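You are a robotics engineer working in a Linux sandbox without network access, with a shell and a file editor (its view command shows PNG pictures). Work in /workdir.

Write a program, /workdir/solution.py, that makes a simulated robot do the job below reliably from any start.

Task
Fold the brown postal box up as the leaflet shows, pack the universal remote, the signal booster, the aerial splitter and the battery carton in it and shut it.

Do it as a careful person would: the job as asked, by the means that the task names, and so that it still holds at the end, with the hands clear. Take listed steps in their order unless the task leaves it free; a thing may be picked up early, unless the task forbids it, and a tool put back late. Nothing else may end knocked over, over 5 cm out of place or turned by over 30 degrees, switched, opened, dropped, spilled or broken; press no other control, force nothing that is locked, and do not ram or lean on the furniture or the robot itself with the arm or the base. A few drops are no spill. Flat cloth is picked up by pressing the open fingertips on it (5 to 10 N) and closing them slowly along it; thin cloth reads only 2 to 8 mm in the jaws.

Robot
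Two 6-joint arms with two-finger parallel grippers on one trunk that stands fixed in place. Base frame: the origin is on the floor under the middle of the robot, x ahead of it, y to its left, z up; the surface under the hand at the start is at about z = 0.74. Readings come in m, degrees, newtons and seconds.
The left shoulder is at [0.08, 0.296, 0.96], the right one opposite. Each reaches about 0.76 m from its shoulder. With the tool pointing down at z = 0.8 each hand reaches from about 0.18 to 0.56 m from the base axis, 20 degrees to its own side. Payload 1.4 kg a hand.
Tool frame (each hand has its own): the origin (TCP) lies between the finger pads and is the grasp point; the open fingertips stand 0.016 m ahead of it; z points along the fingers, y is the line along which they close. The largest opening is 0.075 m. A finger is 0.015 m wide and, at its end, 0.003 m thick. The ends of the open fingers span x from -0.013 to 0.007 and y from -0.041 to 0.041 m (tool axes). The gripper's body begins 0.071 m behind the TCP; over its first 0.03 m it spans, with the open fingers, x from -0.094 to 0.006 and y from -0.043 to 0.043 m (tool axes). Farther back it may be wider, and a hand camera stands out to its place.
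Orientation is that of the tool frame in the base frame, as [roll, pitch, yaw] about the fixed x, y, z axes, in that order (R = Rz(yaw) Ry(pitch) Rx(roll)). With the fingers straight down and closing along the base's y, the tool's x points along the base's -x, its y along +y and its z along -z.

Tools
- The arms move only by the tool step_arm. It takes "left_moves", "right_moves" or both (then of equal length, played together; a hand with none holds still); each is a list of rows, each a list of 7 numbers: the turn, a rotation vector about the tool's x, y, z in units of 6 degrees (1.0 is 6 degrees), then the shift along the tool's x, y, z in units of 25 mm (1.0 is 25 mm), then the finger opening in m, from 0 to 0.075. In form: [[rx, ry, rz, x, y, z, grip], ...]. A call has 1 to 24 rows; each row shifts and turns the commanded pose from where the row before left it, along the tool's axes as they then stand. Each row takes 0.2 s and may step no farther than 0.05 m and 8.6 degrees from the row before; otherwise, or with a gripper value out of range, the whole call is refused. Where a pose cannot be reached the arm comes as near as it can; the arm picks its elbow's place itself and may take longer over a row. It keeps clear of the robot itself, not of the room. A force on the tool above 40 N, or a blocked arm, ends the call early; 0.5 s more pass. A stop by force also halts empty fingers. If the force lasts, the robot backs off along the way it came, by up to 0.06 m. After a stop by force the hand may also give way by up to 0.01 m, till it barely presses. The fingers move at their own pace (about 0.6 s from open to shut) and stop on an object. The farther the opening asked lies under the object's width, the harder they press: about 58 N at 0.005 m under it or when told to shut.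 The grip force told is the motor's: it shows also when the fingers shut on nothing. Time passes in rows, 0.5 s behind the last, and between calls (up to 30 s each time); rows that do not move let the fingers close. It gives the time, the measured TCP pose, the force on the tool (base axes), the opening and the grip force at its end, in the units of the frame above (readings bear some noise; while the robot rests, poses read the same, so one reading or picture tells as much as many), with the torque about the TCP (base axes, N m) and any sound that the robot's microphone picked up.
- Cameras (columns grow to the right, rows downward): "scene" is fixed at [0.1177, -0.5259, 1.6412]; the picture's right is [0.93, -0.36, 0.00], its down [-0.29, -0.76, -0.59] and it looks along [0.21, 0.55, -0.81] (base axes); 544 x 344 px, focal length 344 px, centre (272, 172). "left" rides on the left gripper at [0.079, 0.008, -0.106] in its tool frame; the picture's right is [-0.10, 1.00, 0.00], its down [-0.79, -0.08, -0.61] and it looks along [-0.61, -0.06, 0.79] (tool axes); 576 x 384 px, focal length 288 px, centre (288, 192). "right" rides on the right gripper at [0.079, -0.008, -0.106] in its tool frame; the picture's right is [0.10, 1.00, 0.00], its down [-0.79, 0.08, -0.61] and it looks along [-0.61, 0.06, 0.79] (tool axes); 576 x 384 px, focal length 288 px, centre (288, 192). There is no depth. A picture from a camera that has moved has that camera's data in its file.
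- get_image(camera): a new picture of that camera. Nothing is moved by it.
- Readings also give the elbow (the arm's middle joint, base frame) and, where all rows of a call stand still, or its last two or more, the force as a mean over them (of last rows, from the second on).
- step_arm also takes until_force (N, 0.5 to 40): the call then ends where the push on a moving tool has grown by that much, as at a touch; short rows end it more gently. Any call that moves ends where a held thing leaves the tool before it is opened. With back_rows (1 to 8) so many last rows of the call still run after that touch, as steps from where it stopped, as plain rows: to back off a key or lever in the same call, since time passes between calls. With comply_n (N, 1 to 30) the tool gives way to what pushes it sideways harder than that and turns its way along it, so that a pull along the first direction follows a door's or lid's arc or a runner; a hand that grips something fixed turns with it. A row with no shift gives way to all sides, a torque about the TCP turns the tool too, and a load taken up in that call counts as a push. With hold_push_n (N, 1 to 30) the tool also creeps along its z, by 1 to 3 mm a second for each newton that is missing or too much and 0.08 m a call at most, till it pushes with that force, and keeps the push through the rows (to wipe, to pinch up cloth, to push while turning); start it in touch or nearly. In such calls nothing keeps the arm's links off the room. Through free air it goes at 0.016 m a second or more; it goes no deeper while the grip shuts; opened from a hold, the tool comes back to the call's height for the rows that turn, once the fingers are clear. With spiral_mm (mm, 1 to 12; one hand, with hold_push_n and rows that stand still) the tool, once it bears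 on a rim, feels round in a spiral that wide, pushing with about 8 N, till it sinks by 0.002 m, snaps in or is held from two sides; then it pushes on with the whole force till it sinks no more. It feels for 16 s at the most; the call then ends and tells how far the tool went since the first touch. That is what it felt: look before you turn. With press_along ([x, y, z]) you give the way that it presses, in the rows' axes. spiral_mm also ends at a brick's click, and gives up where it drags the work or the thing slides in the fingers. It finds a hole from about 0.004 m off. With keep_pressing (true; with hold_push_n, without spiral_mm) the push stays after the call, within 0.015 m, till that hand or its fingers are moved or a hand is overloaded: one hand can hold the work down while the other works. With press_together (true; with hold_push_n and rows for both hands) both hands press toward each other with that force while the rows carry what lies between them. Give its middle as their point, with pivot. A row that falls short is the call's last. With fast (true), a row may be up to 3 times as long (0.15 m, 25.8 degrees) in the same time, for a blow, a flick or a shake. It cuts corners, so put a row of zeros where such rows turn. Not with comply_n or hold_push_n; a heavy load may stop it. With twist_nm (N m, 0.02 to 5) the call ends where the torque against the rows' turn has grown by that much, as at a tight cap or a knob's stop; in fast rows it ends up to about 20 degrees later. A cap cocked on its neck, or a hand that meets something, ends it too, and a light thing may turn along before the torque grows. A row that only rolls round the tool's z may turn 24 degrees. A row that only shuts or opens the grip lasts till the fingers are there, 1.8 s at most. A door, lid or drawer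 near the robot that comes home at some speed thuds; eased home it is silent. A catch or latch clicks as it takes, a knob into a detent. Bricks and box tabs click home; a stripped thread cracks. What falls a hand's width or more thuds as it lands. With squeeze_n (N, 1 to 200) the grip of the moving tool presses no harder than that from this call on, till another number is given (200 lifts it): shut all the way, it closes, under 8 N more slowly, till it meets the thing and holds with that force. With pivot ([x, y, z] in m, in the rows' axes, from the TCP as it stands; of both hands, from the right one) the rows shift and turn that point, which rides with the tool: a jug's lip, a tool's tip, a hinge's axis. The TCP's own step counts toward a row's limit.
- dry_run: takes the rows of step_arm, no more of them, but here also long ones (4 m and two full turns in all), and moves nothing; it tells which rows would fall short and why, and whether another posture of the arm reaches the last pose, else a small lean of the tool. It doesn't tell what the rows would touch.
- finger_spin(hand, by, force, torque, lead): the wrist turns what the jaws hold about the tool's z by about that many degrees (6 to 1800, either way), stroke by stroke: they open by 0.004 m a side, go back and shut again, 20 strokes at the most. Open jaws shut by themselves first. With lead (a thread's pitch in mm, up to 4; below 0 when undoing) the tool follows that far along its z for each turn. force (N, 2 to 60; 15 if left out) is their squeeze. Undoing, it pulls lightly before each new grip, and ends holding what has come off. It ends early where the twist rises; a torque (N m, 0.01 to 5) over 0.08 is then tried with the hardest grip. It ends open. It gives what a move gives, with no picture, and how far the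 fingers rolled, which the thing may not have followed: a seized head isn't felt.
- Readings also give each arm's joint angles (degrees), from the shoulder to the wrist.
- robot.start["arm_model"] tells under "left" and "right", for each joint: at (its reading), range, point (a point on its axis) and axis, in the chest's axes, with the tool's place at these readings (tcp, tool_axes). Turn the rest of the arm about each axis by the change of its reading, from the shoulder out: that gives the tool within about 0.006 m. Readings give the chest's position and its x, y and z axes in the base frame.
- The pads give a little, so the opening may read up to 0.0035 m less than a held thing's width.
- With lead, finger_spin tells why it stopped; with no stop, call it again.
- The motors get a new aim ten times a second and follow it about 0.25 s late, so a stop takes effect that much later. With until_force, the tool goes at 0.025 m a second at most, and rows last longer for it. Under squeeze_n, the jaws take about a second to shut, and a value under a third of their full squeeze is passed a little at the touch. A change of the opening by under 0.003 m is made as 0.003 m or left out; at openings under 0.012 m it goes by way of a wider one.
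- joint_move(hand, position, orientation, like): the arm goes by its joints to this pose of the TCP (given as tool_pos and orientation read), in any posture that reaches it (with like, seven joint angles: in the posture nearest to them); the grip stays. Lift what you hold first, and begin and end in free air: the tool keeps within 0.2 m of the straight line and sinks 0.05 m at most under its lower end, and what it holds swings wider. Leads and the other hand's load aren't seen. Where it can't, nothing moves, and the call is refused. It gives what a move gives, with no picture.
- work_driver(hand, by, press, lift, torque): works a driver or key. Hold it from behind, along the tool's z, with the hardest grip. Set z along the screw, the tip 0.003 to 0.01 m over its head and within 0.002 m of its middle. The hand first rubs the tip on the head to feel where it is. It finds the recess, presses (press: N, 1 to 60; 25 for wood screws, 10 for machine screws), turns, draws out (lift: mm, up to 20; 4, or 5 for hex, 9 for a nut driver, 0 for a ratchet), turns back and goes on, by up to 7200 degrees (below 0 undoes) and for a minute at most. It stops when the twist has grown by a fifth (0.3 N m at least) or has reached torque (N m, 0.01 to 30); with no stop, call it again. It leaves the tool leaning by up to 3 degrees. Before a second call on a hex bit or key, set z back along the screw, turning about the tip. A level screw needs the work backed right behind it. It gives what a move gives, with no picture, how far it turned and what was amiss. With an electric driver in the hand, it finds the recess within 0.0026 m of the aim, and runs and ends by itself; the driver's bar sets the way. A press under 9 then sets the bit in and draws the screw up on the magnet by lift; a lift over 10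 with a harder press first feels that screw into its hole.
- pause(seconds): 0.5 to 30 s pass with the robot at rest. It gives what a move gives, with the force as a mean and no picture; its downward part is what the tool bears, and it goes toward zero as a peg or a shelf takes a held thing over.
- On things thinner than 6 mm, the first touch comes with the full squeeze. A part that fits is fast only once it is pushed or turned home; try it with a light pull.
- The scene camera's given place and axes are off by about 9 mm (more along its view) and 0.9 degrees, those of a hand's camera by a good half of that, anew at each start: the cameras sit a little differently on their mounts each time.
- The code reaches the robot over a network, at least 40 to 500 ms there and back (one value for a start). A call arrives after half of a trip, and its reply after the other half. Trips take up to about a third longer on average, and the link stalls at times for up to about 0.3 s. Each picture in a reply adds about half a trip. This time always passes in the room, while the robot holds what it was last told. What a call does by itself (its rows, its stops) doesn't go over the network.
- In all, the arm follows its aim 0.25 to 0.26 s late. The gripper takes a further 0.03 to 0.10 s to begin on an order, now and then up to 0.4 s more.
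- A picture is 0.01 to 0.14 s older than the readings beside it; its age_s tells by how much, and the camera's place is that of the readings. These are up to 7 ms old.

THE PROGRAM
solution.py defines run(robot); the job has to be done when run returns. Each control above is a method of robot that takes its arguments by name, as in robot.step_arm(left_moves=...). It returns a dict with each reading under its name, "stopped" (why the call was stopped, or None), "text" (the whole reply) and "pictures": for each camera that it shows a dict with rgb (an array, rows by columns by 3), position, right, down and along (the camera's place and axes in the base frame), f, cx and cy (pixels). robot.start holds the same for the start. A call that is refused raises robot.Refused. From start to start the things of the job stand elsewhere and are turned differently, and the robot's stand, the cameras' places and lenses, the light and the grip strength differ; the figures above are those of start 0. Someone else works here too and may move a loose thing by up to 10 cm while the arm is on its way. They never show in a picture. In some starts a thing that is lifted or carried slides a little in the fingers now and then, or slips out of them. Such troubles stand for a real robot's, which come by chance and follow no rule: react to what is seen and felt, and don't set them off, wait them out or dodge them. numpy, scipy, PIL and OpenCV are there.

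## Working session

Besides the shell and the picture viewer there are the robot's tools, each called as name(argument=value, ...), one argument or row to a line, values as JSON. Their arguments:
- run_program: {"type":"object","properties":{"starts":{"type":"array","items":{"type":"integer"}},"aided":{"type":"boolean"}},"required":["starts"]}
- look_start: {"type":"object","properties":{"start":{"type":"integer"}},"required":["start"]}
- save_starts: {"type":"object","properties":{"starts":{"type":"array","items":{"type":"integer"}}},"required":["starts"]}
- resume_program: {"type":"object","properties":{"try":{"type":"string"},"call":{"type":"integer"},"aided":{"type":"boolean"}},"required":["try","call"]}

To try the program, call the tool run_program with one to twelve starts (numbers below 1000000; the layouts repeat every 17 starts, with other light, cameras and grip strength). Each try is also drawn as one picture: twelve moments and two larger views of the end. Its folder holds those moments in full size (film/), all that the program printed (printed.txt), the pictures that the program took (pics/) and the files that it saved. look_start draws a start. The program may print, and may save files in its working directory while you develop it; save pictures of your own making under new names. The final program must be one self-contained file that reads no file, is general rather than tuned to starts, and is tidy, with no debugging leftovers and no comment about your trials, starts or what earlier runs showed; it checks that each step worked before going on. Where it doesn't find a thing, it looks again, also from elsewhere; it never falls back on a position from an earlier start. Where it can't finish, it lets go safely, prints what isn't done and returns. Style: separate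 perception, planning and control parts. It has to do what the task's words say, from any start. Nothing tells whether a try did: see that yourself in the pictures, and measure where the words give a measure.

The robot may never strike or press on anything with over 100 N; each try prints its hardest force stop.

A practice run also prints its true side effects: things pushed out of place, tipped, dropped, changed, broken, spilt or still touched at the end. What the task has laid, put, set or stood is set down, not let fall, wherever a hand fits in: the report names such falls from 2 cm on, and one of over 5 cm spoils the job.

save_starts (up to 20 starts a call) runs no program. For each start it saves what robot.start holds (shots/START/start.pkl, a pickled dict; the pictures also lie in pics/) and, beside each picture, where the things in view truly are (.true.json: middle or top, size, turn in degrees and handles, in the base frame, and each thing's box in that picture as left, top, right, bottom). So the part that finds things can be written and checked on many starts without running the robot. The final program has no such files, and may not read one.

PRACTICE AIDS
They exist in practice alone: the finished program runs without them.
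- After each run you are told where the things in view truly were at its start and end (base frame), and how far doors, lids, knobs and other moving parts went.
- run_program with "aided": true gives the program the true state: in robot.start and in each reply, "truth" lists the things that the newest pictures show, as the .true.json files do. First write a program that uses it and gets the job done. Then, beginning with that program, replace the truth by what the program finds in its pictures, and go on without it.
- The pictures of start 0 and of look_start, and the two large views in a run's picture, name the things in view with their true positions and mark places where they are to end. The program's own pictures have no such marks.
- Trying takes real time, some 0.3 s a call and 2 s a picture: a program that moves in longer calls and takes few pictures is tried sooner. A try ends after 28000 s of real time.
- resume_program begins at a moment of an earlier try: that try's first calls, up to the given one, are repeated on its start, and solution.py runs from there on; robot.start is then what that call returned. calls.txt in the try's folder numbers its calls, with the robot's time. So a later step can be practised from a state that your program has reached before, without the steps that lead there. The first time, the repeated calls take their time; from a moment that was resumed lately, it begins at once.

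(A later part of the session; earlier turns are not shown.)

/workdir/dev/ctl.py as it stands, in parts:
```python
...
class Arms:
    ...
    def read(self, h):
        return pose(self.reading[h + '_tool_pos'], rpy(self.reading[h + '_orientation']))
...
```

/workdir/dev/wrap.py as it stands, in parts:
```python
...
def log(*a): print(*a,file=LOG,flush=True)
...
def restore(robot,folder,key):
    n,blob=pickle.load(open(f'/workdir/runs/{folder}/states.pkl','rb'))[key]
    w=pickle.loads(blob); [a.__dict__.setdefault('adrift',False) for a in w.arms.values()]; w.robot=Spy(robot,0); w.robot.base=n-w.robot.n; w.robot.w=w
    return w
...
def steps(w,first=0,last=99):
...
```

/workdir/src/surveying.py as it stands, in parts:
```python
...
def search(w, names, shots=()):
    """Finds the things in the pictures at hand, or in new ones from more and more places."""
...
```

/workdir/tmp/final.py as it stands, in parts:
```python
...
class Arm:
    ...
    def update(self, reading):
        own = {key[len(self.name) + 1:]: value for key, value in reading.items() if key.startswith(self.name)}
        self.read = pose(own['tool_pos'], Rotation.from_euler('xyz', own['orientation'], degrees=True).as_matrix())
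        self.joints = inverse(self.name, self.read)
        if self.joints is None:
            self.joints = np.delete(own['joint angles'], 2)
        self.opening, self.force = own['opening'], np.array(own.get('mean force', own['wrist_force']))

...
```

run_program(
  starts=[57,58,59,60,61,62],
  aided=true,
)

```text
start 57: the program ran to its end; ended at 1151 s after 690 calls; force stops 0; side effects: none; picture: runs/069_start57/film.png
truly, at the start (base frame, m): brown postal box middle [0.461, 0.094, 0.741], turned 163.0 degrees; universal remote middle [0.282, 0.493, 0.749], turned -175.0 degrees; brown postal box inside top [0.46, 0.092, 0.743], turned 163.0 degrees; signal booster middle [0.4, -0.317, 0.751], turned -91.0 degrees; aerial splitter middle [0.292, -0.272, 0.748], turned -33.0 degrees; battery carton middle [0.551, 0.384, 0.748], turned 138.0 degrees; brown postal box right lid wing middle [0.289, -0.074, 0.741], turned to 0.0 degrees (shut 90.0, open 0.0); brown postal box right back ear middle [0.309, 0.029, 0.741], turned to 0.0 degrees (shut 90.0, open 0.0); brown postal box right front ear middle [0.371, 0.233, 0.741], turned to -0.0 degrees (shut 90.0, open 0.0); brown postal box lid middle [0.401, -0.105, 0.741], turned to 0.0 degrees (shut 90.0, open 0.0); brown postal box back wall middle [0.43, -0.008, 0.741], turned to -0.0 degrees (shut 90.0, open 0.0); brown postal box right side middle [0.34, 0.13, 0.741], turned to 0.0 degrees (shut 90.0, open 0.0); brown postal box lid flap middle [0.373, -0.197, 0.741], turned to 0.0 degrees (shut 90.0, open 0.0); brown postal box front wall middle [0.491, 0.196, 0.741], turned to -0.0 degrees (shut 90.0, open 0.0); brown postal box wall top middle [0.499, 0.222, 0.741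], turned to -0.0 degrees (shut 90.0, open 0.0); brown postal box inner wall middle [0.507, 0.249, 0.741], turned to -0.0 degrees (shut 90.0, open 0.0)
truly, at the end (base frame, m): brown postal box middle [0.383, 0.043, 0.741], turned -178.0 degrees; universal remote middle [0.385, 0.075, 0.752], turned 92.0 degrees; brown postal box wall top middle [0.381, 0.122, 0.79], turned to 93.7 degrees (shut 90.0, open 0.0); brown postal box front wall middle [0.381, 0.125, 0.766], turned to 89.4 degrees (shut 90.0, open 0.0); brown postal box inner wall middle [0.381, 0.118, 0.766], turned to 85.5 degrees (shut 90.0, open 0.0); brown postal box lid flap middle [0.381, 0.114, 0.768], turned to 86.2 degrees (shut 90.0, open 0.0); brown postal box right side middle [0.281, 0.041, 0.766], turned to 89.7 degrees (shut 90.0, open 0.0); brown postal box back wall middle [0.385, -0.039, 0.766], turned to 87.5 degrees (shut 90.0, open 0.0); brown postal box lid middle [0.383, 0.036, 0.789], turned to 93.5 degrees (shut 90.0, open 0.0); brown postal box left side middle [0.485, 0.046, 0.766], turned to 89.9 degrees (shut 90.0, open 0.0)
truly, parts that move: brown postal box right lid wing turns from 90 (shut) to 0 (open) degrees: 0 at the start, 0 to 172 on the way, 90.8 at the end; brown postal box right back ear turns from 90 (shut) to 0 (open) degrees: 0 at the start, -64.1 to 162 on the way, 89.4 at the end; brown postal box right front ear turns from 90 (shut) to 0 (open) degrees: -0 at the start, -64.2 to 154.1 on the way, 89.6 at the end; brown postal box lid turns from 90 (shut) to 0 (open) degrees: 0 at the start, 0 to 93.5 on the way, 93.5 at the end; brown postal box back wall turns from 90 (shut) to 0 (open) degrees: -0 at the start, -0.1 to 90.5 on the way, 87.5 at the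 end; brown postal box right side turns from 90 (shut) to 0 (open) degrees: 0 at the start, 0 to 156.5 on the way, 89.7 at the end; brown postal box lid flap turns from 90 (shut) to 0 (open) degrees: 0 at the start, 0 to 122.4 on the way, 86.2 at the end; brown postal box front wall turns from 90 (shut) to 0 (open) degrees: -0 at the start, -0.1 to 90.5 on the way, 89.4 at the end
OK 16 ["[342] folding the lid's far wing: the box is not where, or not as, it was last seen", "[376] folding the lid's far wing: the box is not where, or not as, it was last seen", "[410] folding the lid's far wing: the box is not where, or not as, it was last seen", '[522] packing the battery carton: the battery carton slipped out of the fingers'] fear+=90 flap=86 side+=90 inner=86 rim=94 front=89 lid=94 wing+=91 wing-=102 bear+=89 back=88 side-=90 bear-=89 fear-=90

start 58: the program ran to its end; ended at 1176 s after 631 calls; force stops 0; side effects: none; picture: runs/069_start58/film.png
truly, at the start (base frame, m): brown postal box middle [0.467, -0.047, 0.741], turned -179.0 degrees; universal remote middle [0.653, 0.247, 0.749], turned -47.0 degrees; brown postal box inside top [0.467, -0.048, 0.743], turned -179.0 degrees; signal booster middle [0.535, -0.536, 0.751], turned 4.0 degrees; aerial splitter middle [0.481, -0.442, 0.748], turned 26.0 degrees; battery carton middle [0.398, 0.268, 0.748], turned 91.0 degrees; brown postal box right lid wing middle [0.354, -0.259, 0.741], turned to 0.0 degrees (shut 90.0, open 0.0); brown postal box lid middle [0.47, -0.254, 0.741], turned to 0.0 degrees (shut 90.0, open 0.0); brown postal box lid flap middle [0.471, -0.35, 0.741], turned to 0.0 degrees (shut 90.0, open 0.0); brown postal box right back ear middle [0.342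, -0.154, 0.741], turned to 0.0 degrees (shut 90.0, open 0.0); brown postal box right front ear middle [0.339, 0.059, 0.741], turned to -0.0 degrees (shut 90.0, open 0.0); brown postal box back wall middle [0.468, -0.153, 0.741], turned to -0.0 degrees (shut 90.0, open 0.0); brown postal box right side middle [0.34, -0.048, 0.741], turned to 0.0 degrees (shut 90.0, open 0.0); brown postal box left lid wing middle [0.585, -0.255, 0.741], turned to 0.0 degrees (shut 90.0, open 0.0); brown postal box front wall middle [0.465, 0.06, 0.741], turned to -0.0 degrees (shut 90.0, open 0.0); brown postal box wall top middle [0.465, 0.087, 0.741], turned to -0.0 degrees (shut 90.0, open 0.0)
truly, at the end (base frame, m): brown postal box middle [0.395, 0.005, 0.741], turned 179.0 degrees; universal remote middle [0.401, 0.038, 0.752], turned -91.0 degrees; brown postal box inside top [0.395, 0.004, 0.743], turned 179.0 degrees; signal booster middle [0.44, -0.024, 0.754], turned 90.0 degrees; aerial splitter middle [0.449, -0.393, 0.748], turned 3.0 degrees; battery carton middle [0.378, -0.021, 0.751], turned 178.0 degrees; brown postal box lid flap middle [0.388, -0.287, 0.76], turned to 63.8 degrees (shut 90.0, open 0.0); brown postal box right lid wing middle [0.294, -0.203, 0.76], turned to 94.3 degrees (shut 90.0, open 0.0); brown postal box lid middle [0.39, -0.202, 0.742], turned to -0.0 degrees (shut 90.0, open 0.0); brown postal box left lid wing middle [0.484, -0.207, 0.76], turned to 98.3 degrees (shut 90.0, open 0.0); brown postal box right back ear middle [0.319, -0.071, 0.766], turned to 90.3 degrees (shut 90.0, open 0.0); brown postal box wall top middle [0.397, 0.084, 0.791], turned to 89.4 degrees (shut 90.0, open 0.0); brown postal box back wall middle [0.393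, -0.101, 0.742], turned to 0.0 degrees (shut 90.0, open 0.0); brown postal box front wall middle [0.397, 0.087, 0.766], turned to 89.4 degrees (shut 90.0, open 0.0); brown postal box inner wall middle [0.397, 0.08, 0.767], turned to 89.8 degrees (shut 90.0, open 0.0); brown postal box left back ear middle [0.468, -0.076, 0.766], turned to 86.5 degrees (shut 90.0, open 0.0)
truly, parts that move: brown postal box right lid wing turns from 90 (shut) to 0 (open) degrees: 0 at the start, 0 to 166 on the way, 94.3 at the end; brown postal box lid turns from 90 (shut) to 0 (open) degrees: 0 at the start, 0 to 0.1 on the way, -0 at the end; brown postal box lid flap turns from 90 (shut) to 0 (open) degrees: 0 at the start, 0 to 121.2 on the way, 63.8 at the end; brown postal box right back ear turns from 90 (shut) to 0 (open) degrees: 0 at the start, -68.3 to 165 on the way, 90.3 at the end; brown postal box right front ear turns from 90 (shut) to 0 (open) degrees: -0 at the start, -68.4 to 156.6 on the way, 89.6 at the end; brown postal box back wall turns from 90 (shut) to 0 (open) degrees: -0 at the start, -0.1 to -0 on the way, 0 at the end; brown postal box right side turns from 90 (shut) to 0 (open) degrees: 0 at the start, 0 to 157.8 on the way, 90 at the end; brown postal box left lid wing turns from 90 (shut) to 0 (open) degrees: 0 at the start, -0.1 to 172 on the way, 98.3 at the end
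FAILED 15 ['[553] packing the aerial splitter: cannot find the aerial splitter', '[589] packing the aerial splitter: cannot find the aerial splitter', '[625] packing the aerial splitter: cannot find the aerial splitter']

start 59: the program ran to its end; ended at 719 s after 429 calls; force stops 0; side effects: none; picture: runs/069_start59/film.png
truly, at the start (base frame, m): brown postal box middle [0.484, -0.038, 0.741], turned 166.0 degrees; universal remote middle [0.585, 0.243, 0.749], turned -122.0 degrees; brown postal box inside top [0.484, -0.04, 0.743], turned 166.0 degrees; signal booster middle [0.361, -0.453, 0.751], turned -3.0 degrees; aerial splitter middle [0.636, -0.262, 0.748], turned -102.0 degrees; battery carton middle [0.351, 0.227, 0.748], turned 82.0 degrees; brown postal box right lid wing middle [0.32, -0.213, 0.741], turned to 0.0 degrees (shut 90.0, open 0.0); brown postal box right back ear middle [0.336, -0.109, 0.741], turned to 0.0 degrees (shut 90.0, open 0.0); brown postal box lid middle [0.433, -0.239, 0.741], turned to 0.0 degrees (shut 90.0, open 0.0); brown postal box back wall middle [0.458, -0.141, 0.741], turned to -0.0 degrees (shut 90.0, open 0.0); brown postal box lid flap middle [0.409, -0.332, 0.741], turned to 0.0 degrees (shut 90.0, open 0.0); brown postal box right side middle [0.362, -0.007, 0.741], turned to 0.0 degrees (shut 90.0, open 0.0); brown postal box left lid wing middle [0.545, -0.271, 0.741], turned to 0.0 degrees (shut 90.0, open 0.0); brown postal box left back ear middle [0.58, -0.172, 0.741], turned to 0.0 degrees (shut 90.0, open 0.0); brown postal box left side middle [0.607, -0.069, 0.741], turned to 0.0 degrees (shut 90.0, open 0.0); brown postal box right front ear middle [0.389,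 0.097, 0.741], turned to -0.0 degrees (shut 90.0, open 0.0)
truly, at the end (base frame, m): brown postal box middle [0.389, 0.027, 0.742], turned 180.0 degrees; universal remote middle [0.585, 0.243, 0.749], turned -122.0 degrees; brown postal box inside top [0.389, 0.026, 0.743], turned 180.0 degrees; signal booster middle [0.361, -0.453, 0.751], turned -3.0 degrees; aerial splitter middle [0.636, -0.262, 0.748], turned -102.0 degrees; battery carton middle [0.291, 0.301, 0.748], turned -180.0 degrees; brown postal box lid flap middle [0.388, -0.276, 0.742], turned to 0.0 degrees (shut 90.0, open 0.0); brown postal box right lid wing middle [0.273, -0.183, 0.742], turned to 0.1 degrees (shut 90.0, open 0.0); brown postal box lid middle [0.389, -0.18, 0.741], turned to -0.0 degrees (shut 90.0, open 0.0); brown postal box wall top middle [0.389, 0.141, 0.783], turned to 16.2 degrees (shut 90.0, open 0.0); brown postal box inner wall middle [0.389, 0.123, 0.802], turned to 72.8 degrees (shut 90.0, open 0.0); brown postal box right front ear middle [0.317, 0.108, 0.767], turned to 86.4 degrees (shut 90.0, open 0.0); brown postal box front wall middle [0.389, 0.124, 0.761], turned to 52.0 degrees (shut 90.0, open 0.0); brown postal box left lid wing middle [0.504, -0.183, 0.742], turned to 0.1 degrees (shut 90.0, open 0.0); brown postal box right back ear middle [0.314, -0.051, 0.767], turned to 88.6 degrees (shut 90.0, open 0.0); brown postal box back wall middle [0.389, -0.079, 0.742], turned to -0.0 degrees (shut 90.0, open 0.0)
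truly, parts that move: brown postal box right lid wing turns from 90 (shut) to 0 (open) degrees: 0 at the start, 0 to 0.1 on the way, 0.1 at the end; brown postal box right back ear turns from 90 (shut) to 0 (open) degrees: 0 at the start, -69.9 to 164.9 on the way, 88.6 at the end; brown postal box lid turns from 90 (shut) to 0 (open) degrees: 0 at the start, 0 to 0 on the way, -0 at the end; brown postal box back wall turns from 90 (shut) to 0 (open) degrees: -0 at the start, -0 to -0 on the way, -0 at the end; brown postal box lid flap turns from 90 (shut) to 0 (open) degrees: 0 at the start, 0 to 0 on the way, 0 at the end; brown postal box right side turns from 90 (shut) to 0 (open) degrees: 0 at the start, 0 to 158.3 on the way, 88.7 at the end; brown postal box left lid wing turns from 90 (shut) to 0 (open) degrees: 0 at the start, 0 to 0.1 on the way, 0.1 at the end; brown postal box left back ear turns from 90 (shut) to 0 (open) degrees: 0 at the start, -38.4 to 166.3 on the way, 86.7 at the end
FAILED 8 ['[281] folding and locking the front wall: the tabs of the front wall are not home', '[341] folding and locking the front wall: the tabs of the front wall are not home', '[401] folding and locking the front wall: the tabs of the front wall are not home', '[422] folding and locking the front wall: the double wall is not between the fingers']

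start 60: the program ran to its end; ended at 985 s after 607 calls; force stops 0; side effects: none; picture: runs/069_start60/film.png
truly, at the start (base frame, m): brown postal box middle [0.499, 0.039, 0.741], turned 167.0 degrees; universal remote middle [0.713, 0.33, 0.749], turned 151.0 degrees; brown postal box inside top [0.499, 0.038, 0.743], turned 167.0 degrees; signal booster middle [0.583, -0.364, 0.751], turned 38.0 degrees; aerial splitter middle [0.352, -0.393, 0.748], turned 171.0 degrees; battery carton middle [0.468, 0.328, 0.748], turned -60.0 degrees; brown postal box right lid wing middle [0.337, -0.138, 0.741], turned to 0.0 degrees (shut 90.0, open 0.0); brown postal box lid middle [0.451, -0.162, 0.741], turned to 0.0 degrees (shut 90.0, open 0.0); brown postal box right side middle [0.376, 0.069, 0.741], turned to 0.0 degrees (shut 90.0, open 0.0); brown postal box lid flap middle [0.428, -0.256, 0.741], turned to 0.0 degrees (shut 90.0, open 0.0); brown postal box right front ear middle [0.401, 0.173, 0.741], turned to -0.0 degrees (shut 90.0, open 0.0); brown postal box back wall middle [0.474, -0.064, 0.741], turned to -0.0 degrees (shut 90.0, open 0.0); brown postal box right back ear middle [0.352, -0.034, 0.741], turned to 0.0 degrees (shut 90.0, open 0.0); brown postal box left lid wing middle [0.563, -0.192, 0.741], turned to 0.0 degrees (shut 90.0, open 0.0); brown postal box front wall middle [0.524, 0.143, 0.741], turned to -0.0 degrees (shut 90.0, open 0.0); brown postal box wall top middle [0.53, 0.17, 0.741], turned to -0.0 degrees (shut 90.0, open 0.0)
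truly, at the end (base frame, m): brown postal box middle [0.382, 0.036, 0.741], turned -180.0 degrees; universal remote middle [0.384, 0.067, 0.752], turned 90.0 degrees; brown postal box inside top [0.382, 0.035, 0.743], turned -180.0 degrees; brown postal box wall top middle [0.382, 0.115, 0.791], turned to 90.4 degrees (shut 90.0, open 0.0); brown postal box front wall middle [0.382, 0.118, 0.766], turned to 89.4 degrees (shut 90.0, open 0.0); brown postal box lid flap middle [0.382, 0.107, 0.768], turned to 86.9 degrees (shut 90.0, open 0.0); brown postal box right side middle [0.28, 0.036, 0.766], turned to 89.4 degrees (shut 90.0, open 0.0); brown postal box back wall middle [0.383, -0.046, 0.766], turned to 88.1 degrees (shut 90.0, open 0.0); brown postal box lid middle [0.382, 0.03, 0.789], turned to 92.9 degrees (shut 90.0, open 0.0); brown postal box left side middle [0.484, 0.037, 0.766], turned to 89.4 degrees (shut 90.0, open 0.0)
truly, parts that move: brown postal box right lid wing turns from 90 (shut) to 0 (open) degrees: 0 at the start, 0 to 165.4 on the way, 90.6 at the end; brown postal box lid turns from 90 (shut) to 0 (open) degrees: 0 at the start, 0 to 92.9 on the way, 92.9 at the end; brown postal box right side turns from 90 (shut) to 0 (open) degrees: 0 at the start, 0 to 158.2 on the way, 89.4 at the end; brown postal box lid flap turns from 90 (shut) to 0 (open) degrees: 0 at the start, 0 to 122.2 on the way, 86.9 at the end; brown postal box right front ear turns from 90 (shut) to 0 (open) degrees: -0 at the start, -69.6 to 161.2 on the way, 89.6 at the end; brown postal box back wall turns from 90 (shut) to 0 (open) degrees: -0 at the start, -0.1 to 90.5 on the way, 88.1 at the end; brown postal box right back ear turns from 90 (shut) to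 0 (open) degrees: 0 at the start, -69.5 to 162.1 on the way, 89.5 at the end; brown postal box left lid wing turns from 90 (shut) to 0 (open) degrees: 0 at the start, 0 to 172 on the way, 97.1 at the end
OK 16 ['[356] packing the universal remote: the universal remote slipped out of the fingers', '[422] packing the battery carton: the battery carton slipped out of the fingers'] flap=87 wing+=91 fear+=90 lid=93 side+=89 inner=89 rim=90 bear+=90 front=89 wing-=97 back=88 bear-=90 side-=89 fear-=90

start 61: the program ran to its end; ended at 1177 s after 587 calls; force stops 0; side effects: none; picture: runs/069_start61/film.png
truly, at the start (base frame, m): brown postal box middle [0.477, 0.044, 0.741], turned -22.0 degrees; universal remote middle [0.414, 0.37, 0.749], turned 121.0 degrees; brown postal box inside top [0.478, 0.046, 0.743], turned -22.0 degrees; signal booster middle [0.53, -0.235, 0.751], turned -69.0 degrees; aerial splitter middle [0.345, -0.188, 0.748], turned -57.0 degrees; battery carton middle [0.513, 0.482, 0.748], turned -163.0 degrees; brown postal box left front ear middle [0.32, -0.01, 0.741], turned to -0.0 degrees (shut 90.0, open 0.0); brown postal box inner wall middle [0.418, -0.106, 0.741], turned to -0.0 degrees (shut 90.0, open 0.0); brown postal box left back ear middle [0.398, 0.189, 0.741], turned to 0.0 degrees (shut 90.0, open 0.0); brown postal box wall top middle [0.428, -0.081, 0.741], turned to -0.0 degrees (shut 90.0, open 0.0); brown postal box left side middle [0.36, 0.09, 0.741], turned to 0.0 degrees (shut 90.0, open 0.0); brown postal box front wall middle [0.438, -0.055, 0.741], turned to -0.0 degrees (shut 90.0, open 0.0); brown postal box left lid wing middle [0.446, 0.282, 0.741], turned to 0.0 degrees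 (shut 90.0, open 0.0); brown postal box back wall middle [0.516, 0.143, 0.741], turned to -0.0 degrees (shut 90.0, open 0.0); brown postal box right front ear middle [0.555, -0.102, 0.741], turned to -0.0 degrees (shut 90.0, open 0.0); brown postal box lid middle [0.553, 0.237, 0.741], turned to 0.0 degrees (shut 90.0, open 0.0)
truly, at the end (base frame, m): brown postal box middle [0.398, -0.037, 0.741], turned -7.0 degrees; universal remote middle [0.375, 0.074, 0.752], turned 87.0 degrees; brown postal box inside top [0.398, -0.036, 0.743], turned -7.0 degrees; signal booster middle [0.529, -0.294, 0.751], turned -91.0 degrees; aerial splitter middle [0.309, -0.308, 0.748], turned -91.0 degrees; battery carton middle [0.513, 0.482, 0.748], turned -163.0 degrees; brown postal box lid flap middle [0.435, 0.252, 0.76], turned to 66.1 degrees (shut 90.0, open 0.0); brown postal box left lid wing middle [0.33, 0.183, 0.76], turned to 93.5 degrees (shut 90.0, open 0.0); brown postal box lid middle [0.424, 0.168, 0.741], turned to 0.0 degrees (shut 90.0, open 0.0); brown postal box wall top middle [0.388, -0.115, 0.791], turned to 90.3 degrees (shut 90.0, open 0.0); brown postal box front wall middle [0.388, -0.119, 0.766], turned to 89.4 degrees (shut 90.0, open 0.0); brown postal box inner wall middle [0.389, -0.111, 0.766], turned to 88.9 degrees (shut 90.0, open 0.0); brown postal box right lid wing middle [0.518, 0.159, 0.76], turned to 98.9 degrees (shut 90.0, open 0.0); brown postal box left back ear middle [0.335, 0.053, 0.766], turned to 83.6 degrees (shut 90.0, open 0.0); brown postal box back wall middle [0.412, 0.068, 0.741], turned to -0.0 degrees (shut 90.0, open 0.0); brown postal box left side middle [0.297, -0.025, 0.766], turned to 90.2 degrees (shut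 90.0, open 0.0)
truly, parts that move: brown postal box left front ear turns from 90 (shut) to 0 (open) degrees: -0 at the start, -71.9 to 148.5 on the way, 89.6 at the end; brown postal box inner wall turns from 90 (shut) to 0 (open) degrees: -0 at the start, -0 to 110.3 on the way, 88.9 at the end; brown postal box left back ear turns from 90 (shut) to 0 (open) degrees: 0 at the start, -71.9 to 161.9 on the way, 83.6 at the end; brown postal box wall top turns from 90 (shut) to 0 (open) degrees: -0 at the start, -0 to 97.2 on the way, 90.3 at the end; brown postal box left side turns from 90 (shut) to 0 (open) degrees: 0 at the start, 0 to 158.9 on the way, 90.2 at the end; brown postal box front wall turns from 90 (shut) to 0 (open) degrees: -0 at the start, -0.1 to 90.8 on the way, 89.4 at the end; brown postal box left lid wing turns from 90 (shut) to 0 (open) degrees: 0 at the start, 0 to 163.7 on the way, 93.5 at the end; brown postal box back wall turns from 90 (shut) to 0 (open) degrees: -0 at the start, -1.3 to 0.5 on the way, -0 at the end
FAILED 12 ['[504] packing the universal remote: cannot take hold of the universal remote', '[551] packing the universal remote: the universal remote slipped out of the fingers', '[577] packing the universal remote: the box is not where, or not as, it was last seen']

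start 62: the program ran to its end; ended at 1057 s after 590 calls; force stops 0; side effects: none; picture: runs/069_start62/film.png
truly, at the start (base frame, m): brown postal box middle [0.387, -0.045, 0.741], turned 169.0 degrees; universal remote middle [0.417, 0.315, 0.749], turned 64.0 degrees; brown postal box inside top [0.387, -0.047, 0.743], turned 169.0 degrees; signal booster middle [0.233, -0.449, 0.751], turned -36.0 degrees; aerial splitter middle [0.513, -0.398, 0.748], turned 40.0 degrees; battery carton middle [0.239, 0.331, 0.748], turned 75.0 degrees; brown postal box lid middle [0.348, -0.249, 0.741], turned to 0.0 degrees (shut 90.0, open 0.0); brown postal box back wall middle [0.367, -0.15, 0.741], turned to -0.0 degrees (shut 90.0, open 0.0); brown postal box right lid wing middle [0.234, -0.23, 0.741], turned to 0.0 degrees (shut 90.0, open 0.0); brown postal box right front ear middle [0.284, 0.084, 0.741], turned to -0.0 degrees (shut 90.0, open 0.0); brown postal box right back ear middle [0.244, -0.126, 0.741], turned to 0.0 degrees (shut 90.0, open 0.0); brown postal box lid flap middle [0.33, -0.344, 0.741], turned to 0.0 degrees (shut 90.0, open 0.0); brown postal box right side middle [0.263, -0.022, 0.741], turned to 0.0 degrees (shut 90.0, open 0.0); brown postal box left lid wing middle [0.462, -0.274, 0.741], turned to 0.0 degrees (shut 90.0, open 0.0); brown postal box left back ear middle [0.491, -0.173, 0.741], turned to 0.0 degrees (shut 90.0, open 0.0); brown postal box front wall middle [0.407, 0.059, 0.741], turned to -0.0 degrees (shut 90.0, open 0.0)
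truly, at the end (base frame, m): brown postal box middle [0.406, 0.016, 0.741], turned -178.0 degrees; universal remote middle [0.408, 0.049, 0.752], turned 93.0 degrees; brown postal box inside top [0.406, 0.015, 0.743], turned -178.0 degrees; battery carton middle [0.392, -0.011, 0.751], turned -4.0 degrees; brown postal box wall top middle [0.403, 0.095, 0.791], turned to 89.9 degrees (shut 90.0, open 0.0); brown postal box front wall middle [0.403, 0.098, 0.766], turned to 89.4 degrees (shut 90.0, open 0.0); brown postal box lid flap middle [0.403, 0.087, 0.766], turned to 86.3 degrees (shut 90.0, open 0.0); brown postal box back wall middle [0.409, -0.066, 0.766], turned to 88.1 degrees (shut 90.0, open 0.0); brown postal box right side middle [0.304, 0.012, 0.766], turned to 89.5 degrees (shut 90.0, open 0.0); brown postal box right lid wing middle [0.309, 0.008, 0.769], turned to 90.6 degrees (shut 90.0, open 0.0); brown postal box lid middle [0.406, 0.01, 0.788], turned to 93.5 degrees (shut 90.0, open 0.0); brown postal box left side middle [0.508, 0.021, 0.766], turned to 89.5 degrees (shut 90.0, open 0.0)
truly, parts that move: brown postal box lid turns from 90 (shut) to 0 (open) degrees: 0 at the start, -0.3 to 93.5 on the way, 93.5 at the end; brown postal box back wall turns from 90 (shut) to 0 (open) degrees: -0 at the start, -1.3 to 90.5 on the way, 88.1 at the end; brown postal box right lid wing turns from 90 (shut) to 0 (open) degrees: 0 at the start, 0 to 166.2 on the way, 90.6 at the end; brown postal box right front ear turns from 90 (shut) to 0 (open) degrees: -0 at the start, -64 to 161 on the way, 89.6 at the end; brown postal box right back ear turns from 90 (shut) to 0 (open) degrees: 0 at the start, -64 to 159.6 on the way, 89.5 at the end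; brown postal box lid flap turns from 90 (shut) to 0 (open) degrees: 0 at the start, 0 to 122 on the way, 86.3 at the end; brown postal box right side turns from 90 (shut) to 0 (open) degrees: 0 at the start, 0 to 156.5 on the way, 89.5 at the end; brown postal box left lid wing turns from 90 (shut) to 0 (open) degrees: 0 at the start, 0 to 172 on the way, 97.7 at the end
OK 16 ['[520] packing the aerial splitter: the box is not where, or not as, it was last seen'] flap=86 lid=94 wing+=91 wing-=98 back=88 bear+=90 fear+=90 inner=89 bear-=90 rim=90 side+=90 front=89 side-=90 fear-=90
```

```bash
cd /workdir && grep "^==" runs/069_start59/log.txt | cut -c1-170; W=190 tmp/lg 069_start59 226 282 | grep -v "__enter__\|__exit__\|stand_by\|ANCHOR" | sed 's/fold_front\///; s/roll_front\///'
```

```text
== [42] t56 0 looking the table over: box(493,-43,-105) 
== [100] t164 1 raising the far side: box(340,50,-91) bear-=-18 side-=85 fear-=-21
== [133] t218 2 raising the near side: box(394,30,-90) bear+=-36 fear+=-36 side+=88 bear-=-18 side-=85 fear-=-21
== [148] t241 3 folding an ear in: box(393,32,-90) bear+=-36 fear+=-36 side+=88 bear-=-18 side-=75 fear-=89
== [163] t264 4 folding an ear in: box(393,31,-90) bear+=-36 fear+=81 side+=80 bear-=-18 side-=75 fear-=89
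== [177] t289 5 folding an ear in: box(396,34,-91) bear+=-36 fear+=81 side+=80 bear-=87 side-=84 fear-=90
== [192] t312 6 folding an ear in: box(398,37,-90) bear+=89 fear+=81 side+=77 bear-=87 side-=84 fear-=89
== [206] t334 7 squaring the sides: box(399,35,-91) bear+=89 fear+=81 side+=89 bear-=87 side-=86 fear-=89
== [429] t719 8 folding and locking the front wall: box(402,39,-91) bear+=89 fear+=86 inner=73 rim=16 side+=89 bear-=87 front=52 side-=86 fear-=88
 [226] LOOK l sup 174 ag 1 shift [-0.2 -0.5 1.5] dbox [-0 -1] be [1.2 0.5] -0.2 | true inner=16 bear+=89 side+=84 rim=7 front=36 bear-=87 fear+=81 side-=86 fear-=89 | off {}
 [227] t370 crease_rim 8 l p[380.3 165.7 53.6] F[0 1 0] o15.7 
 [228] t371 crease_rim 4 l p[380.3 166.2 53.1] F[-1 3 1] o2.2 G51 
 [229] t374 crease_rim 12 l p[379.3 155.7 58.9] F[-2 1 4] o2.5 G51 
 [230] t376 crease_rim 8 l p[379.2 167.6 52.3] F[3 -2 -1] o39.5 
 [231] t378 crease_rim 3 l p[387 181.2 123.1] F[0 -0 -2] o39.5 
 [232] t380 scoop_front 8 l p[383.4 229.3 71.1] F[-0 0 1] o0.0 
 [233] LOOK l sup 69 ag 6 shift [0.5 -0.3 1.1] dbox [0.9 -0.5] be [2.1 -0] -0.1 | true inner=16 bear+=89 rim=24 side+=84 front=36 bear-=87 fear+=81 side-=86 fear-=89 | off {'inner': 8}
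 [234] t384 scoop_front 14 l p[379.4 146.7 73.3] F[-0 2 2] o55.7 
 [235] t387 roll_front 10 l p[378.6 114.4 60.3] F[-0 1 2] o40.3 G4 
 [236] t388 tuck_front 5 l p[377.6 112.2 50.9] F[-4 2 8] o39.5 
 [237] t391 tuck_front 8 l p[377.5 110.7 27.4] F[2 0 3] o35.0 G4 
 [238] t392 tuck_front 5 l p[377.7 117.5 26.6] F[0 -0 1] o21.0 G3 stopped in row 4 (left hand): the held thing left the tool; the commanded pose is now the measured one 
 [239] t394 tuck_front 2 l p[378 117.6 26.4] F[4 -1 1] o21.0 G2 r p[364.9 13.5 10.5] F[-1 -2 26] o0.0 
 [240] t396 lock_front 8 l p[378 123.2 26.7] F[5 -2 -1] o8.4 G36 
 [241] t397 lock_front/let_go 4 l p[378.3 120.3 27.6] F[-2 -1 -1] o17.1 
 [242] t398 lock_front/let_go 1 l p[378.3 120.2 27.6] F[-3 -1 -1] o17.1 
 [243] t399 lock_front 2 l p[378.4 120.8 31.3] F[3 -2 -4] o17.1 
 [244] t402 lock_front 8 l p[378.4 123.5 31.8] F[2 -1 -6] o8.7 G24 
 [245] t404 lock_front 11 l p[376.2 124 27.5] F[0 0 26] o8.7 G24 
 [246] t405 lock_front 2 l p[378.3 123.2 30.4] F[0 0 5] o8.7 G25 
 [247] t407 lock_front/let_go 4 l p[378.6 120.6 30.5] F[-4 1 3] o16.8 
 [248] t408 lock_front/let_go 1 l p[378.6 120.6 30.5] F[-3 1 3] o16.8 
 [249] t410 lock_front 6 l p[378.7 123.1 30.2] F[-4 3 3] o8.4 G48 
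 [250] t411 lock_front/let_go 4 l p[379.3 120.3 29.6] F[1 -2 2] o17.4 
 [251] t412 lock_front/let_go 1 l p[379.3 120.3 29.5] F[2 -1 2] o17.4 
 [252] t414 lock_front 2 l p[379.3 120.2 32] F[4 -2 0] o18.5 
 [253] t416 lock_front 8 l p[379.2 123.3 33] F[-1 -0 0] o8.4 G29 
 [254] t420 lock_front 12 l p[376.1 125.1 26.4] F[-2 -0 31] o8.4 G29 
 [255] t420 lock_front 2 l p[379.1 123.3 31.5] F[-2 1 8] o8.4 G29 
 [256] t423 lock_front/let_go 4 l p[379.6 121.2 28.8] F[2 -3 2] o15.4 
 [257] t424 lock_front/let_go 1 l p[379.6 121.2 28.8] F[2 -2 2] o15.4 
 [258] t426 lock_front 6 l p[379.4 123.2 28.7] F[1 -0 2] o8.1 G50 
 [259] t427 lock_front/let_go 4 l p[379.9 120.6 28.7] F[-0 -1 1] o17.4 
 [260] t428 lock_front/let_go 1 l p[379.9 120.6 28.7] F[-0 -1 2] o17.4 
 [261] t430 lock_front 2 l p[379.4 120.7 31.5] F[-1 0 -3] o17.1 G2 
 [262] t432 lock_front 8 l p[379.4 123.2 31.6] F[5 -2 -1] o8.4 G32 
 [263] t435 lock_front 13 l p[376.1 125.9 24.3] F[2 -1 30] o8.4 G33 
 [264] t436 lock_front 2 l p[379.3 122.5 30.2] F[2 -0 5] o8.4 G33 
 [265] t438 lock_front/let_go 4 l p[378.8 119.8 28.6] F[2 -2 2] o17.4 
 [266] t439 lock_front/let_go 1 l p[378.9 119.8 28.5] F[2 -0 1] o17.4 
 [267] t441 lock_front 7 l p[378.4 123.8 85.7] F[-0 0 -2] o20.4 
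 [268] t443 lock_front 8 l p[376.9 119.4 83.1] F[1 -1 -1] o0.0 
 [269] t446 lock_front 13 l p[375.6 117.2 65.2] F[1 -1 25] o0.0 
 [270] t447 lock_front 3 l p[378.2 117.1 84.7] F[0 -0 -2] o0.0 
 [271] t448 lock_front/rise 1 l p[380.1 114.8 106.9] F[1 0 -1] o0.0 
 [277] t458 look_over 10 l p[292.2 64.1 221.8] F[-1 0 -2] o75.0 
 [279] LOOK l sup 300 ag 2 shift [-0.2 0 -2.1] dbox [-2.2 -3.1] be [-0.1 -3.1] -0.1 | true side+=89 fear+=86 inner=72 bear+=89 rim=32 front=52 fear-=89 | off {'inner': 63, 'rim': 54}
TROUBLE folding and locking the front wall: the tabs of the front wall are not home []
 [282] t464 free_hands/withdraw 3 l p[276.8 347.3 203.9] F[3 1 1] o75.0 r p[288.6 -346.9 201.9] F[-0 0 0] o0.0 
```

```bash
cd /workdir; sed -n '/^PANELS/,/^FLAT/p' src/models.py | cut -c1-170; W=190 tmp/lg 069_start59 283 429 "LOOK|CLICK|TROUBLE" | cut -c1-190
```

```text
PANELS = blank_panels()
FLAT = dict.fromkeys(PANELS, 0.0)
 [285] LOOK r sup 285 ag 0 shift [0.2 -0.6 -1] dbox [-1.8 5.5] be [-1.9 2.4] -0.3 | true bear+=89 side+=89 bear-=87 fear+=86 inner=72 rim=32 front=52 | off {'inner': 64, 'rim': 49, 'front': 
 [289] LOOK l sup 325 ag 2 shift [0.2 -0.1 -0.7] dbox [1.4 -4.2] be [-0.5 -1.9] -0.1 | true side+=89 inner=72 fear+=86 bear+=89 rim=32 front=52 fear-=89 | off {'inner': 65, 'rim': 56, 'front
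 [339] LOOK l sup 308 ag 1 shift [-0 0.2 -2.4] dbox [0.2 -1.3] be [-0.3 -3.2] -0.3 | true side+=89 fear+=86 inner=73 bear+=89 rim=32 front=50 fear-=89 | off {'inner': 63, 'rim': 54}
TROUBLE folding and locking the front wall: the tabs of the front wall are not home []
 [345] LOOK r sup 292 ag 0 shift [0.1 -0.7 -1.2] dbox [-1.4 5.5] be [-1.6 2.3] -0.3 | true bear+=89 side+=89 bear-=87 fear+=86 inner=73 rim=32 front=50 | off {'inner': 64, 'rim': 48}
 [349] LOOK l sup 300 ag 2 shift [0.1 -0.2 -1] dbox [0.6 -4.4] be [-1.1 -2.1] -0.2 | true side+=89 fear+=86 inner=73 bear+=89 rim=32 front=50 fear-=89 | off {'inner': 60, 'rim': 61, 'front':
 [399] LOOK l sup 296 ag 1 shift [-0 0.1 -2.5] dbox [0 -2.2] be [-0 -3.3] 0.7 | true side+=89 fear+=86 inner=73 bear+=89 rim=32 front=50 fear-=89 | off {'inner': 64, 'rim': 54}
TROUBLE folding and locking the front wall: the tabs of the front wall are not home []
 [405] LOOK r sup 287 ag 0 shift [0.1 -0.8 -1.5] dbox [-0.6 6] be [-0.7 2.7] 0.6 | true bear+=89 side+=89 bear-=87 fear+=86 inner=73 rim=32 front=50 | off {'inner': 64, 'rim': 48}
 [409] LOOK l sup 300 ag 2 shift [0.2 -0.2 -1.1] dbox [0.3 -4.3] be [-0.4 -1.6] 0.7 | true side+=89 fear+=86 inner=73 bear+=89 rim=32 front=50 fear-=89 | off {'inner': 61, 'rim': 62, 'front'
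TROUBLE folding and locking the front wall: the double wall is not between the fingers [('fold_front', 382)]
```

```bash
cd /workdir && python tmp/sv.py 2 1 069_start59:226,279 068_start48:$(grep "LOOK" runs/068_start48/log.txt | grep "front=3\|front=4" | head -1 | sed -E 's/.*\[([0-9]+)\] LOOK.*/\1/'),$(grep "LOOK" runs/068_start48/log.txt | grep "front=89" | head -1 | sed -E 's/.*\[([0-9]+)\] LOOK.*/\1/')
```

```text
(no output)
```

View /workdir/tmp/v.png

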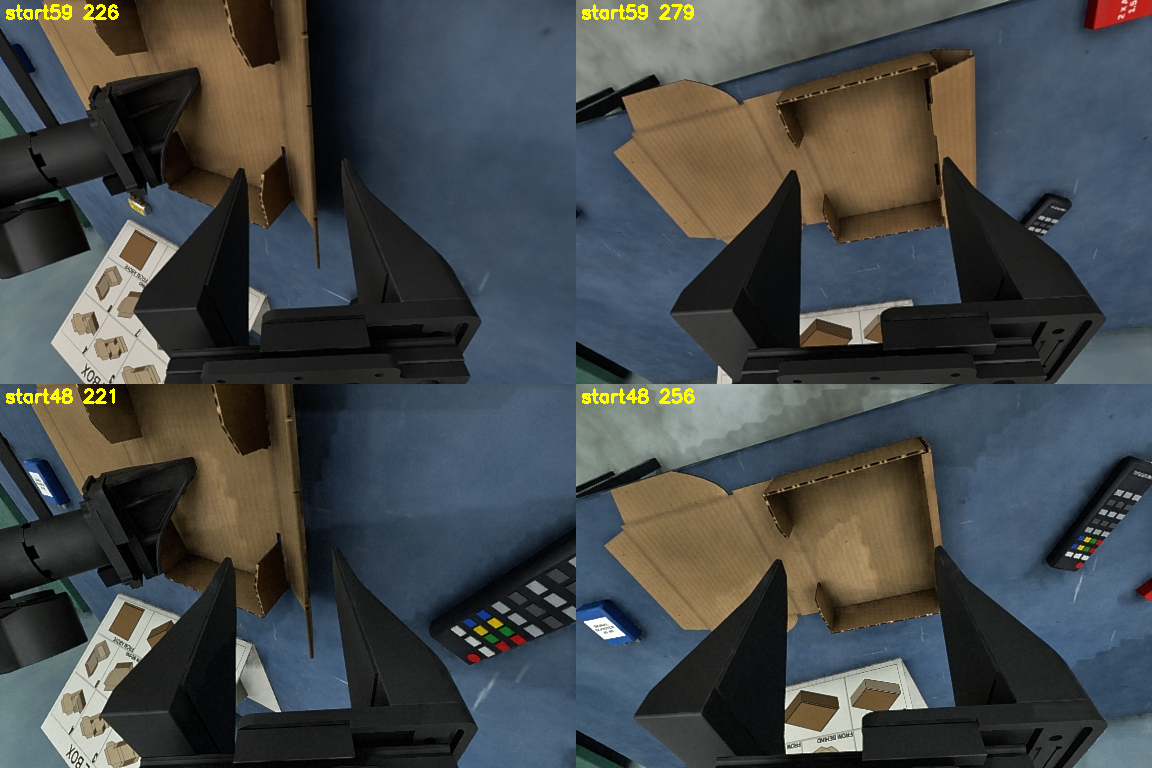

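```bash
cd /workdir && cat > tmp/fronts.py <<'EOF'
import sys,glob,re
for pat in sys.argv[1:]:
  for f in sorted(glob.glob(f'/workdir/runs/{pat}_start*/log.txt')):
    L=open(f).read().split('\n'); out=[]; stroke=0
    for i,l in enumerate(L):
        g=lambda k:(re.search(r'true.*?\b%s=(-?\d+)'%k,l.split('| off')[0]) or [0,'0'])[1]
        if 'LOOK' in l and ('crease_rim' in L[i-1] or 'scoop_front' in L[i-1]): out.append('%s/%s/%s'%(g('front'),g('rim'),g('inner')))
        if 'lock_front' in l and 'let_go' not in l:
            m=re.search(r'F\[(.*?)\] o([\d.]+)(?: G(\d+))?',l); fz=float(m.group(1).split()[2])
            if fz>13 or 'CLICK' in l: out.append('[F%d o%s G%s%s]'%(fz,m.group(2),m.group(3),' C' if 'CLICK' in l else ''))
        if 'TROUBLE' in l and 'front wall' in l: out.append('TROUBLE'); break
    print(f.split('/')[3],' '.join(out))
EOF
python tmp/fronts.py 067 068 069
cat > solution.py <<'EOF'
import sys; sys.path.insert(0,'/workdir/dev')
from wrap import *
def run(robot):
    job.ATTEMPTS=1
    TRACE.update(crease_rim='scene',roll_front='scene',tuck_front='scene',lock_front='scene'); TRACE_KEYS[:]=['front','rim','inner','front ear+','front ear-']
    steps(restore(robot,'069_start59',8),8,8)
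EOF
```

```text
067_start26 0/3/8 35/9/12 35/24/12 [F18 o9.0 G16 C] [F27 o0.0 GNone]
067_start33 0/2/11 35/5/17 35/21/17 [F26 o9.4 G17 C] [F26 o0.0 GNone]
067_start34 0/5/9 36/9/12 36/15/14 [F17 o9.3 G12 C] [F25 o0.0 GNone]
067_start35 
067_start36 0/5/8 34/10/13 34/15/14 [F13 o9.1 G11 C] [F22 o0.0 GNone]
067_start37 0/4/10 37/7/12 36/19/12 [F27 o9.0 G23 C] [F24 o0.0 GNone]
067_start44 0/4/9 36/8/12 36/26/12 [F28 o8.7 G32] [F23 o9.1 G17 C] [F25 o0.0 GNone]
067_start47 0/5/8 36/10/12 36/27/11 [F15 o9.4 G11 C] [F25 o0.0 GNone]
068_start35 0/4/10 35/7/14 35/14/15 [F18 o9.3 G12 C] [F24 o0.0 GNone]
068_start48 0/6/9 38/10/12 38/26/10 [F16 o9.2 G11 C] [F25 o0.0 GNone]
068_start49 0/2/12 37/4/18 37/25/15 [F18 o9.2 G12 C] [F24 o0.0 GNone]
068_start50 0/4/12 36/6/14 36/27/10 [F14 o9.2 G12 C] [F24 o0.0 GNone]
068_start51 0/5/8 35/9/10 35/23/10 [F31 o8.6 G37] [F32 o8.6 G37] [F24 o0.0 GNone C]
068_start52 0/6/7 36/11/11 36/20/10 [F28 o9.0 G20 C] [F25 o0.0 GNone]
068_start53 0/4/9 36/9/12 36/10/21 [F15 o9.2 G12] [F30 o8.7 G34] [F31 o9.0 G28] [F9 o8.8 G28 C] [F25 o0.0 GNone]
068_start54 0/7/5 35/12/8 35/20/9 [F18 o9.2 G16 C] [F21 o0.0 GNone]
068_start55 0/3/10 35/8/13 36/27/11 [F24 o9.1 G15] [F30 o8.7 G33] [F31 o8.8 G29] [F26 o0.0 GNone C]
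068_start56 0/3/10 36/7/14 36/28/10 [F17 o9.2 G14 C] [F25 o0.0 GNone]
069_start57 0/3/9 36/7/16 36/23/11 [F27 o9.0 G22 C] [F26 o0.0 GNone]
069_start58 0/1/10 34/5/17 34/5/24 [F20 o9.2 G14 C] [F25 o0.0 GNone]
069_start59 0/3/10 36/7/16 36/24/16 [F26 o8.7 G24] [F31 o8.4 G29] [F30 o8.4 G33] [F25 o0.0 GNone] TROUBLE
069_start60 0/4/8 35/9/12 35/24/12 [F23 o9.2 G18 C] [F24 o0.0 GNone]
069_start61 0/4/10 35/8/14 35/21/13 [F19 o9.3 G14 C] [F23 o0.0 GNone]
069_start62 0/5/9 37/10/13 36/24/12 [F26 o9.0 G20 C] [F23 o0.0 GNone]
```

resume_program(
  try="069_start59",
  call=206,
  aided=true,
)

```text
start 59: the program ran to its end; ended at 467 s after 121 calls; force stops 0; side effects: none; picture: runs/070_start59/film.png
truly, at the start (base frame, m): brown postal box middle [0.484, -0.038, 0.741], turned 166.0 degrees; universal remote middle [0.585, 0.243, 0.749], turned -122.0 degrees; brown postal box inside top [0.484, -0.04, 0.743], turned 166.0 degrees; signal booster middle [0.361, -0.453, 0.751], turned -3.0 degrees; aerial splitter middle [0.636, -0.262, 0.748], turned -102.0 degrees; battery carton middle [0.351, 0.227, 0.748], turned 82.0 degrees; brown postal box right lid wing middle [0.32, -0.213, 0.741], turned to 0.0 degrees (shut 90.0, open 0.0); brown postal box right back ear middle [0.336, -0.109, 0.741], turned to 0.0 degrees (shut 90.0, open 0.0); brown postal box lid middle [0.433, -0.239, 0.741], turned to 0.0 degrees (shut 90.0, open 0.0); brown postal box back wall middle [0.458, -0.141, 0.741], turned to -0.0 degrees (shut 90.0, open 0.0); brown postal box lid flap middle [0.409, -0.332, 0.741], turned to 0.0 degrees (shut 90.0, open 0.0); brown postal box right side middle [0.362, -0.007, 0.741], turned to 0.0 degrees (shut 90.0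, open 0.0); brown postal box left lid wing middle [0.545, -0.271, 0.741], turned to 0.0 degrees (shut 90.0, open 0.0); brown postal box left back ear middle [0.58, -0.172, 0.741], turned to 0.0 degrees (shut 90.0, open 0.0); brown postal box left side middle [0.607, -0.069, 0.741], turned to 0.0 degrees (shut 90.0, open 0.0); brown postal box right front ear middle [0.389, 0.097, 0.741], turned to -0.0 degrees (shut 90.0, open 0.0)
truly, at the end (base frame, m): brown postal box middle [0.39, 0.042, 0.742], turned 179.0 degrees; universal remote middle [0.585, 0.243, 0.749], turned -122.0 degrees; brown postal box inside top [0.39, 0.04, 0.743], turned 179.0 degrees; signal booster middle [0.361, -0.453, 0.751], turned -3.0 degrees; aerial splitter middle [0.636, -0.262, 0.748], turned -102.0 degrees; battery carton middle [0.291, 0.301, 0.748], turned -180.0 degrees; brown postal box lid flap middle [0.387, -0.262, 0.742], turned to 0.0 degrees (shut 90.0, open 0.0); brown postal box right lid wing middle [0.272, -0.168, 0.742], turned to 0.1 degrees (shut 90.0, open 0.0); brown postal box wall top middle [0.391, 0.154, 0.783], turned to 34.1 degrees (shut 90.0, open 0.0); brown postal box lid middle [0.388, -0.166, 0.742], turned to -0.0 degrees (shut 90.0, open 0.0); brown postal box inner wall middle [0.391, 0.132, 0.796], turned to 71.6 degrees (shut 90.0, open 0.0); brown postal box right front ear middle [0.318, 0.122, 0.767], turned to 86.2 degrees (shut 90.0, open 0.0); brown postal box front wall middle [0.391, 0.139, 0.761], turned to 51.0 degrees (shut 90.0, open 0.0); brown postal box left lid wing middle [0.504, -0.17, 0.742], turned to 0.1 degrees (shut 90.0, open 0.0); brown postal box left front ear middle [0.465, 0.119, 0.768], turned to 89.4 degrees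 (shut 90.0, open 0.0); brown postal box right back ear middle [0.315, -0.037, 0.767], turned to 88.8 degrees (shut 90.0, open 0.0)
truly, parts that move: brown postal box right lid wing turns from 90 (shut) to 0 (open) degrees: 0 at the start, 0 to 0.1 on the way, 0.1 at the end; brown postal box right back ear turns from 90 (shut) to 0 (open) degrees: 0 at the start, -69.9 to 164.9 on the way, 88.8 at the end; brown postal box lid turns from 90 (shut) to 0 (open) degrees: 0 at the start, 0 to 0 on the way, -0 at the end; brown postal box back wall turns from 90 (shut) to 0 (open) degrees: -0 at the start, -0 to -0 on the way, 0 at the end; brown postal box lid flap turns from 90 (shut) to 0 (open) degrees: 0 at the start, 0 to 0 on the way, 0 at the end; brown postal box right side turns from 90 (shut) to 0 (open) degrees: 0 at the start, 0 to 158.3 on the way, 88.7 at the end; brown postal box left lid wing turns from 90 (shut) to 0 (open) degrees: 0 at the start, 0 to 0.1 on the way, 0.1 at the end; brown postal box left back ear turns from 90 (shut) to 0 (open) degrees: 0 at the start, -38.4 to 166.3 on the way, 86.9 at the end
FAILED 8 ['[325] folding and locking the front wall: the tabs of the front wall are not home']
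```

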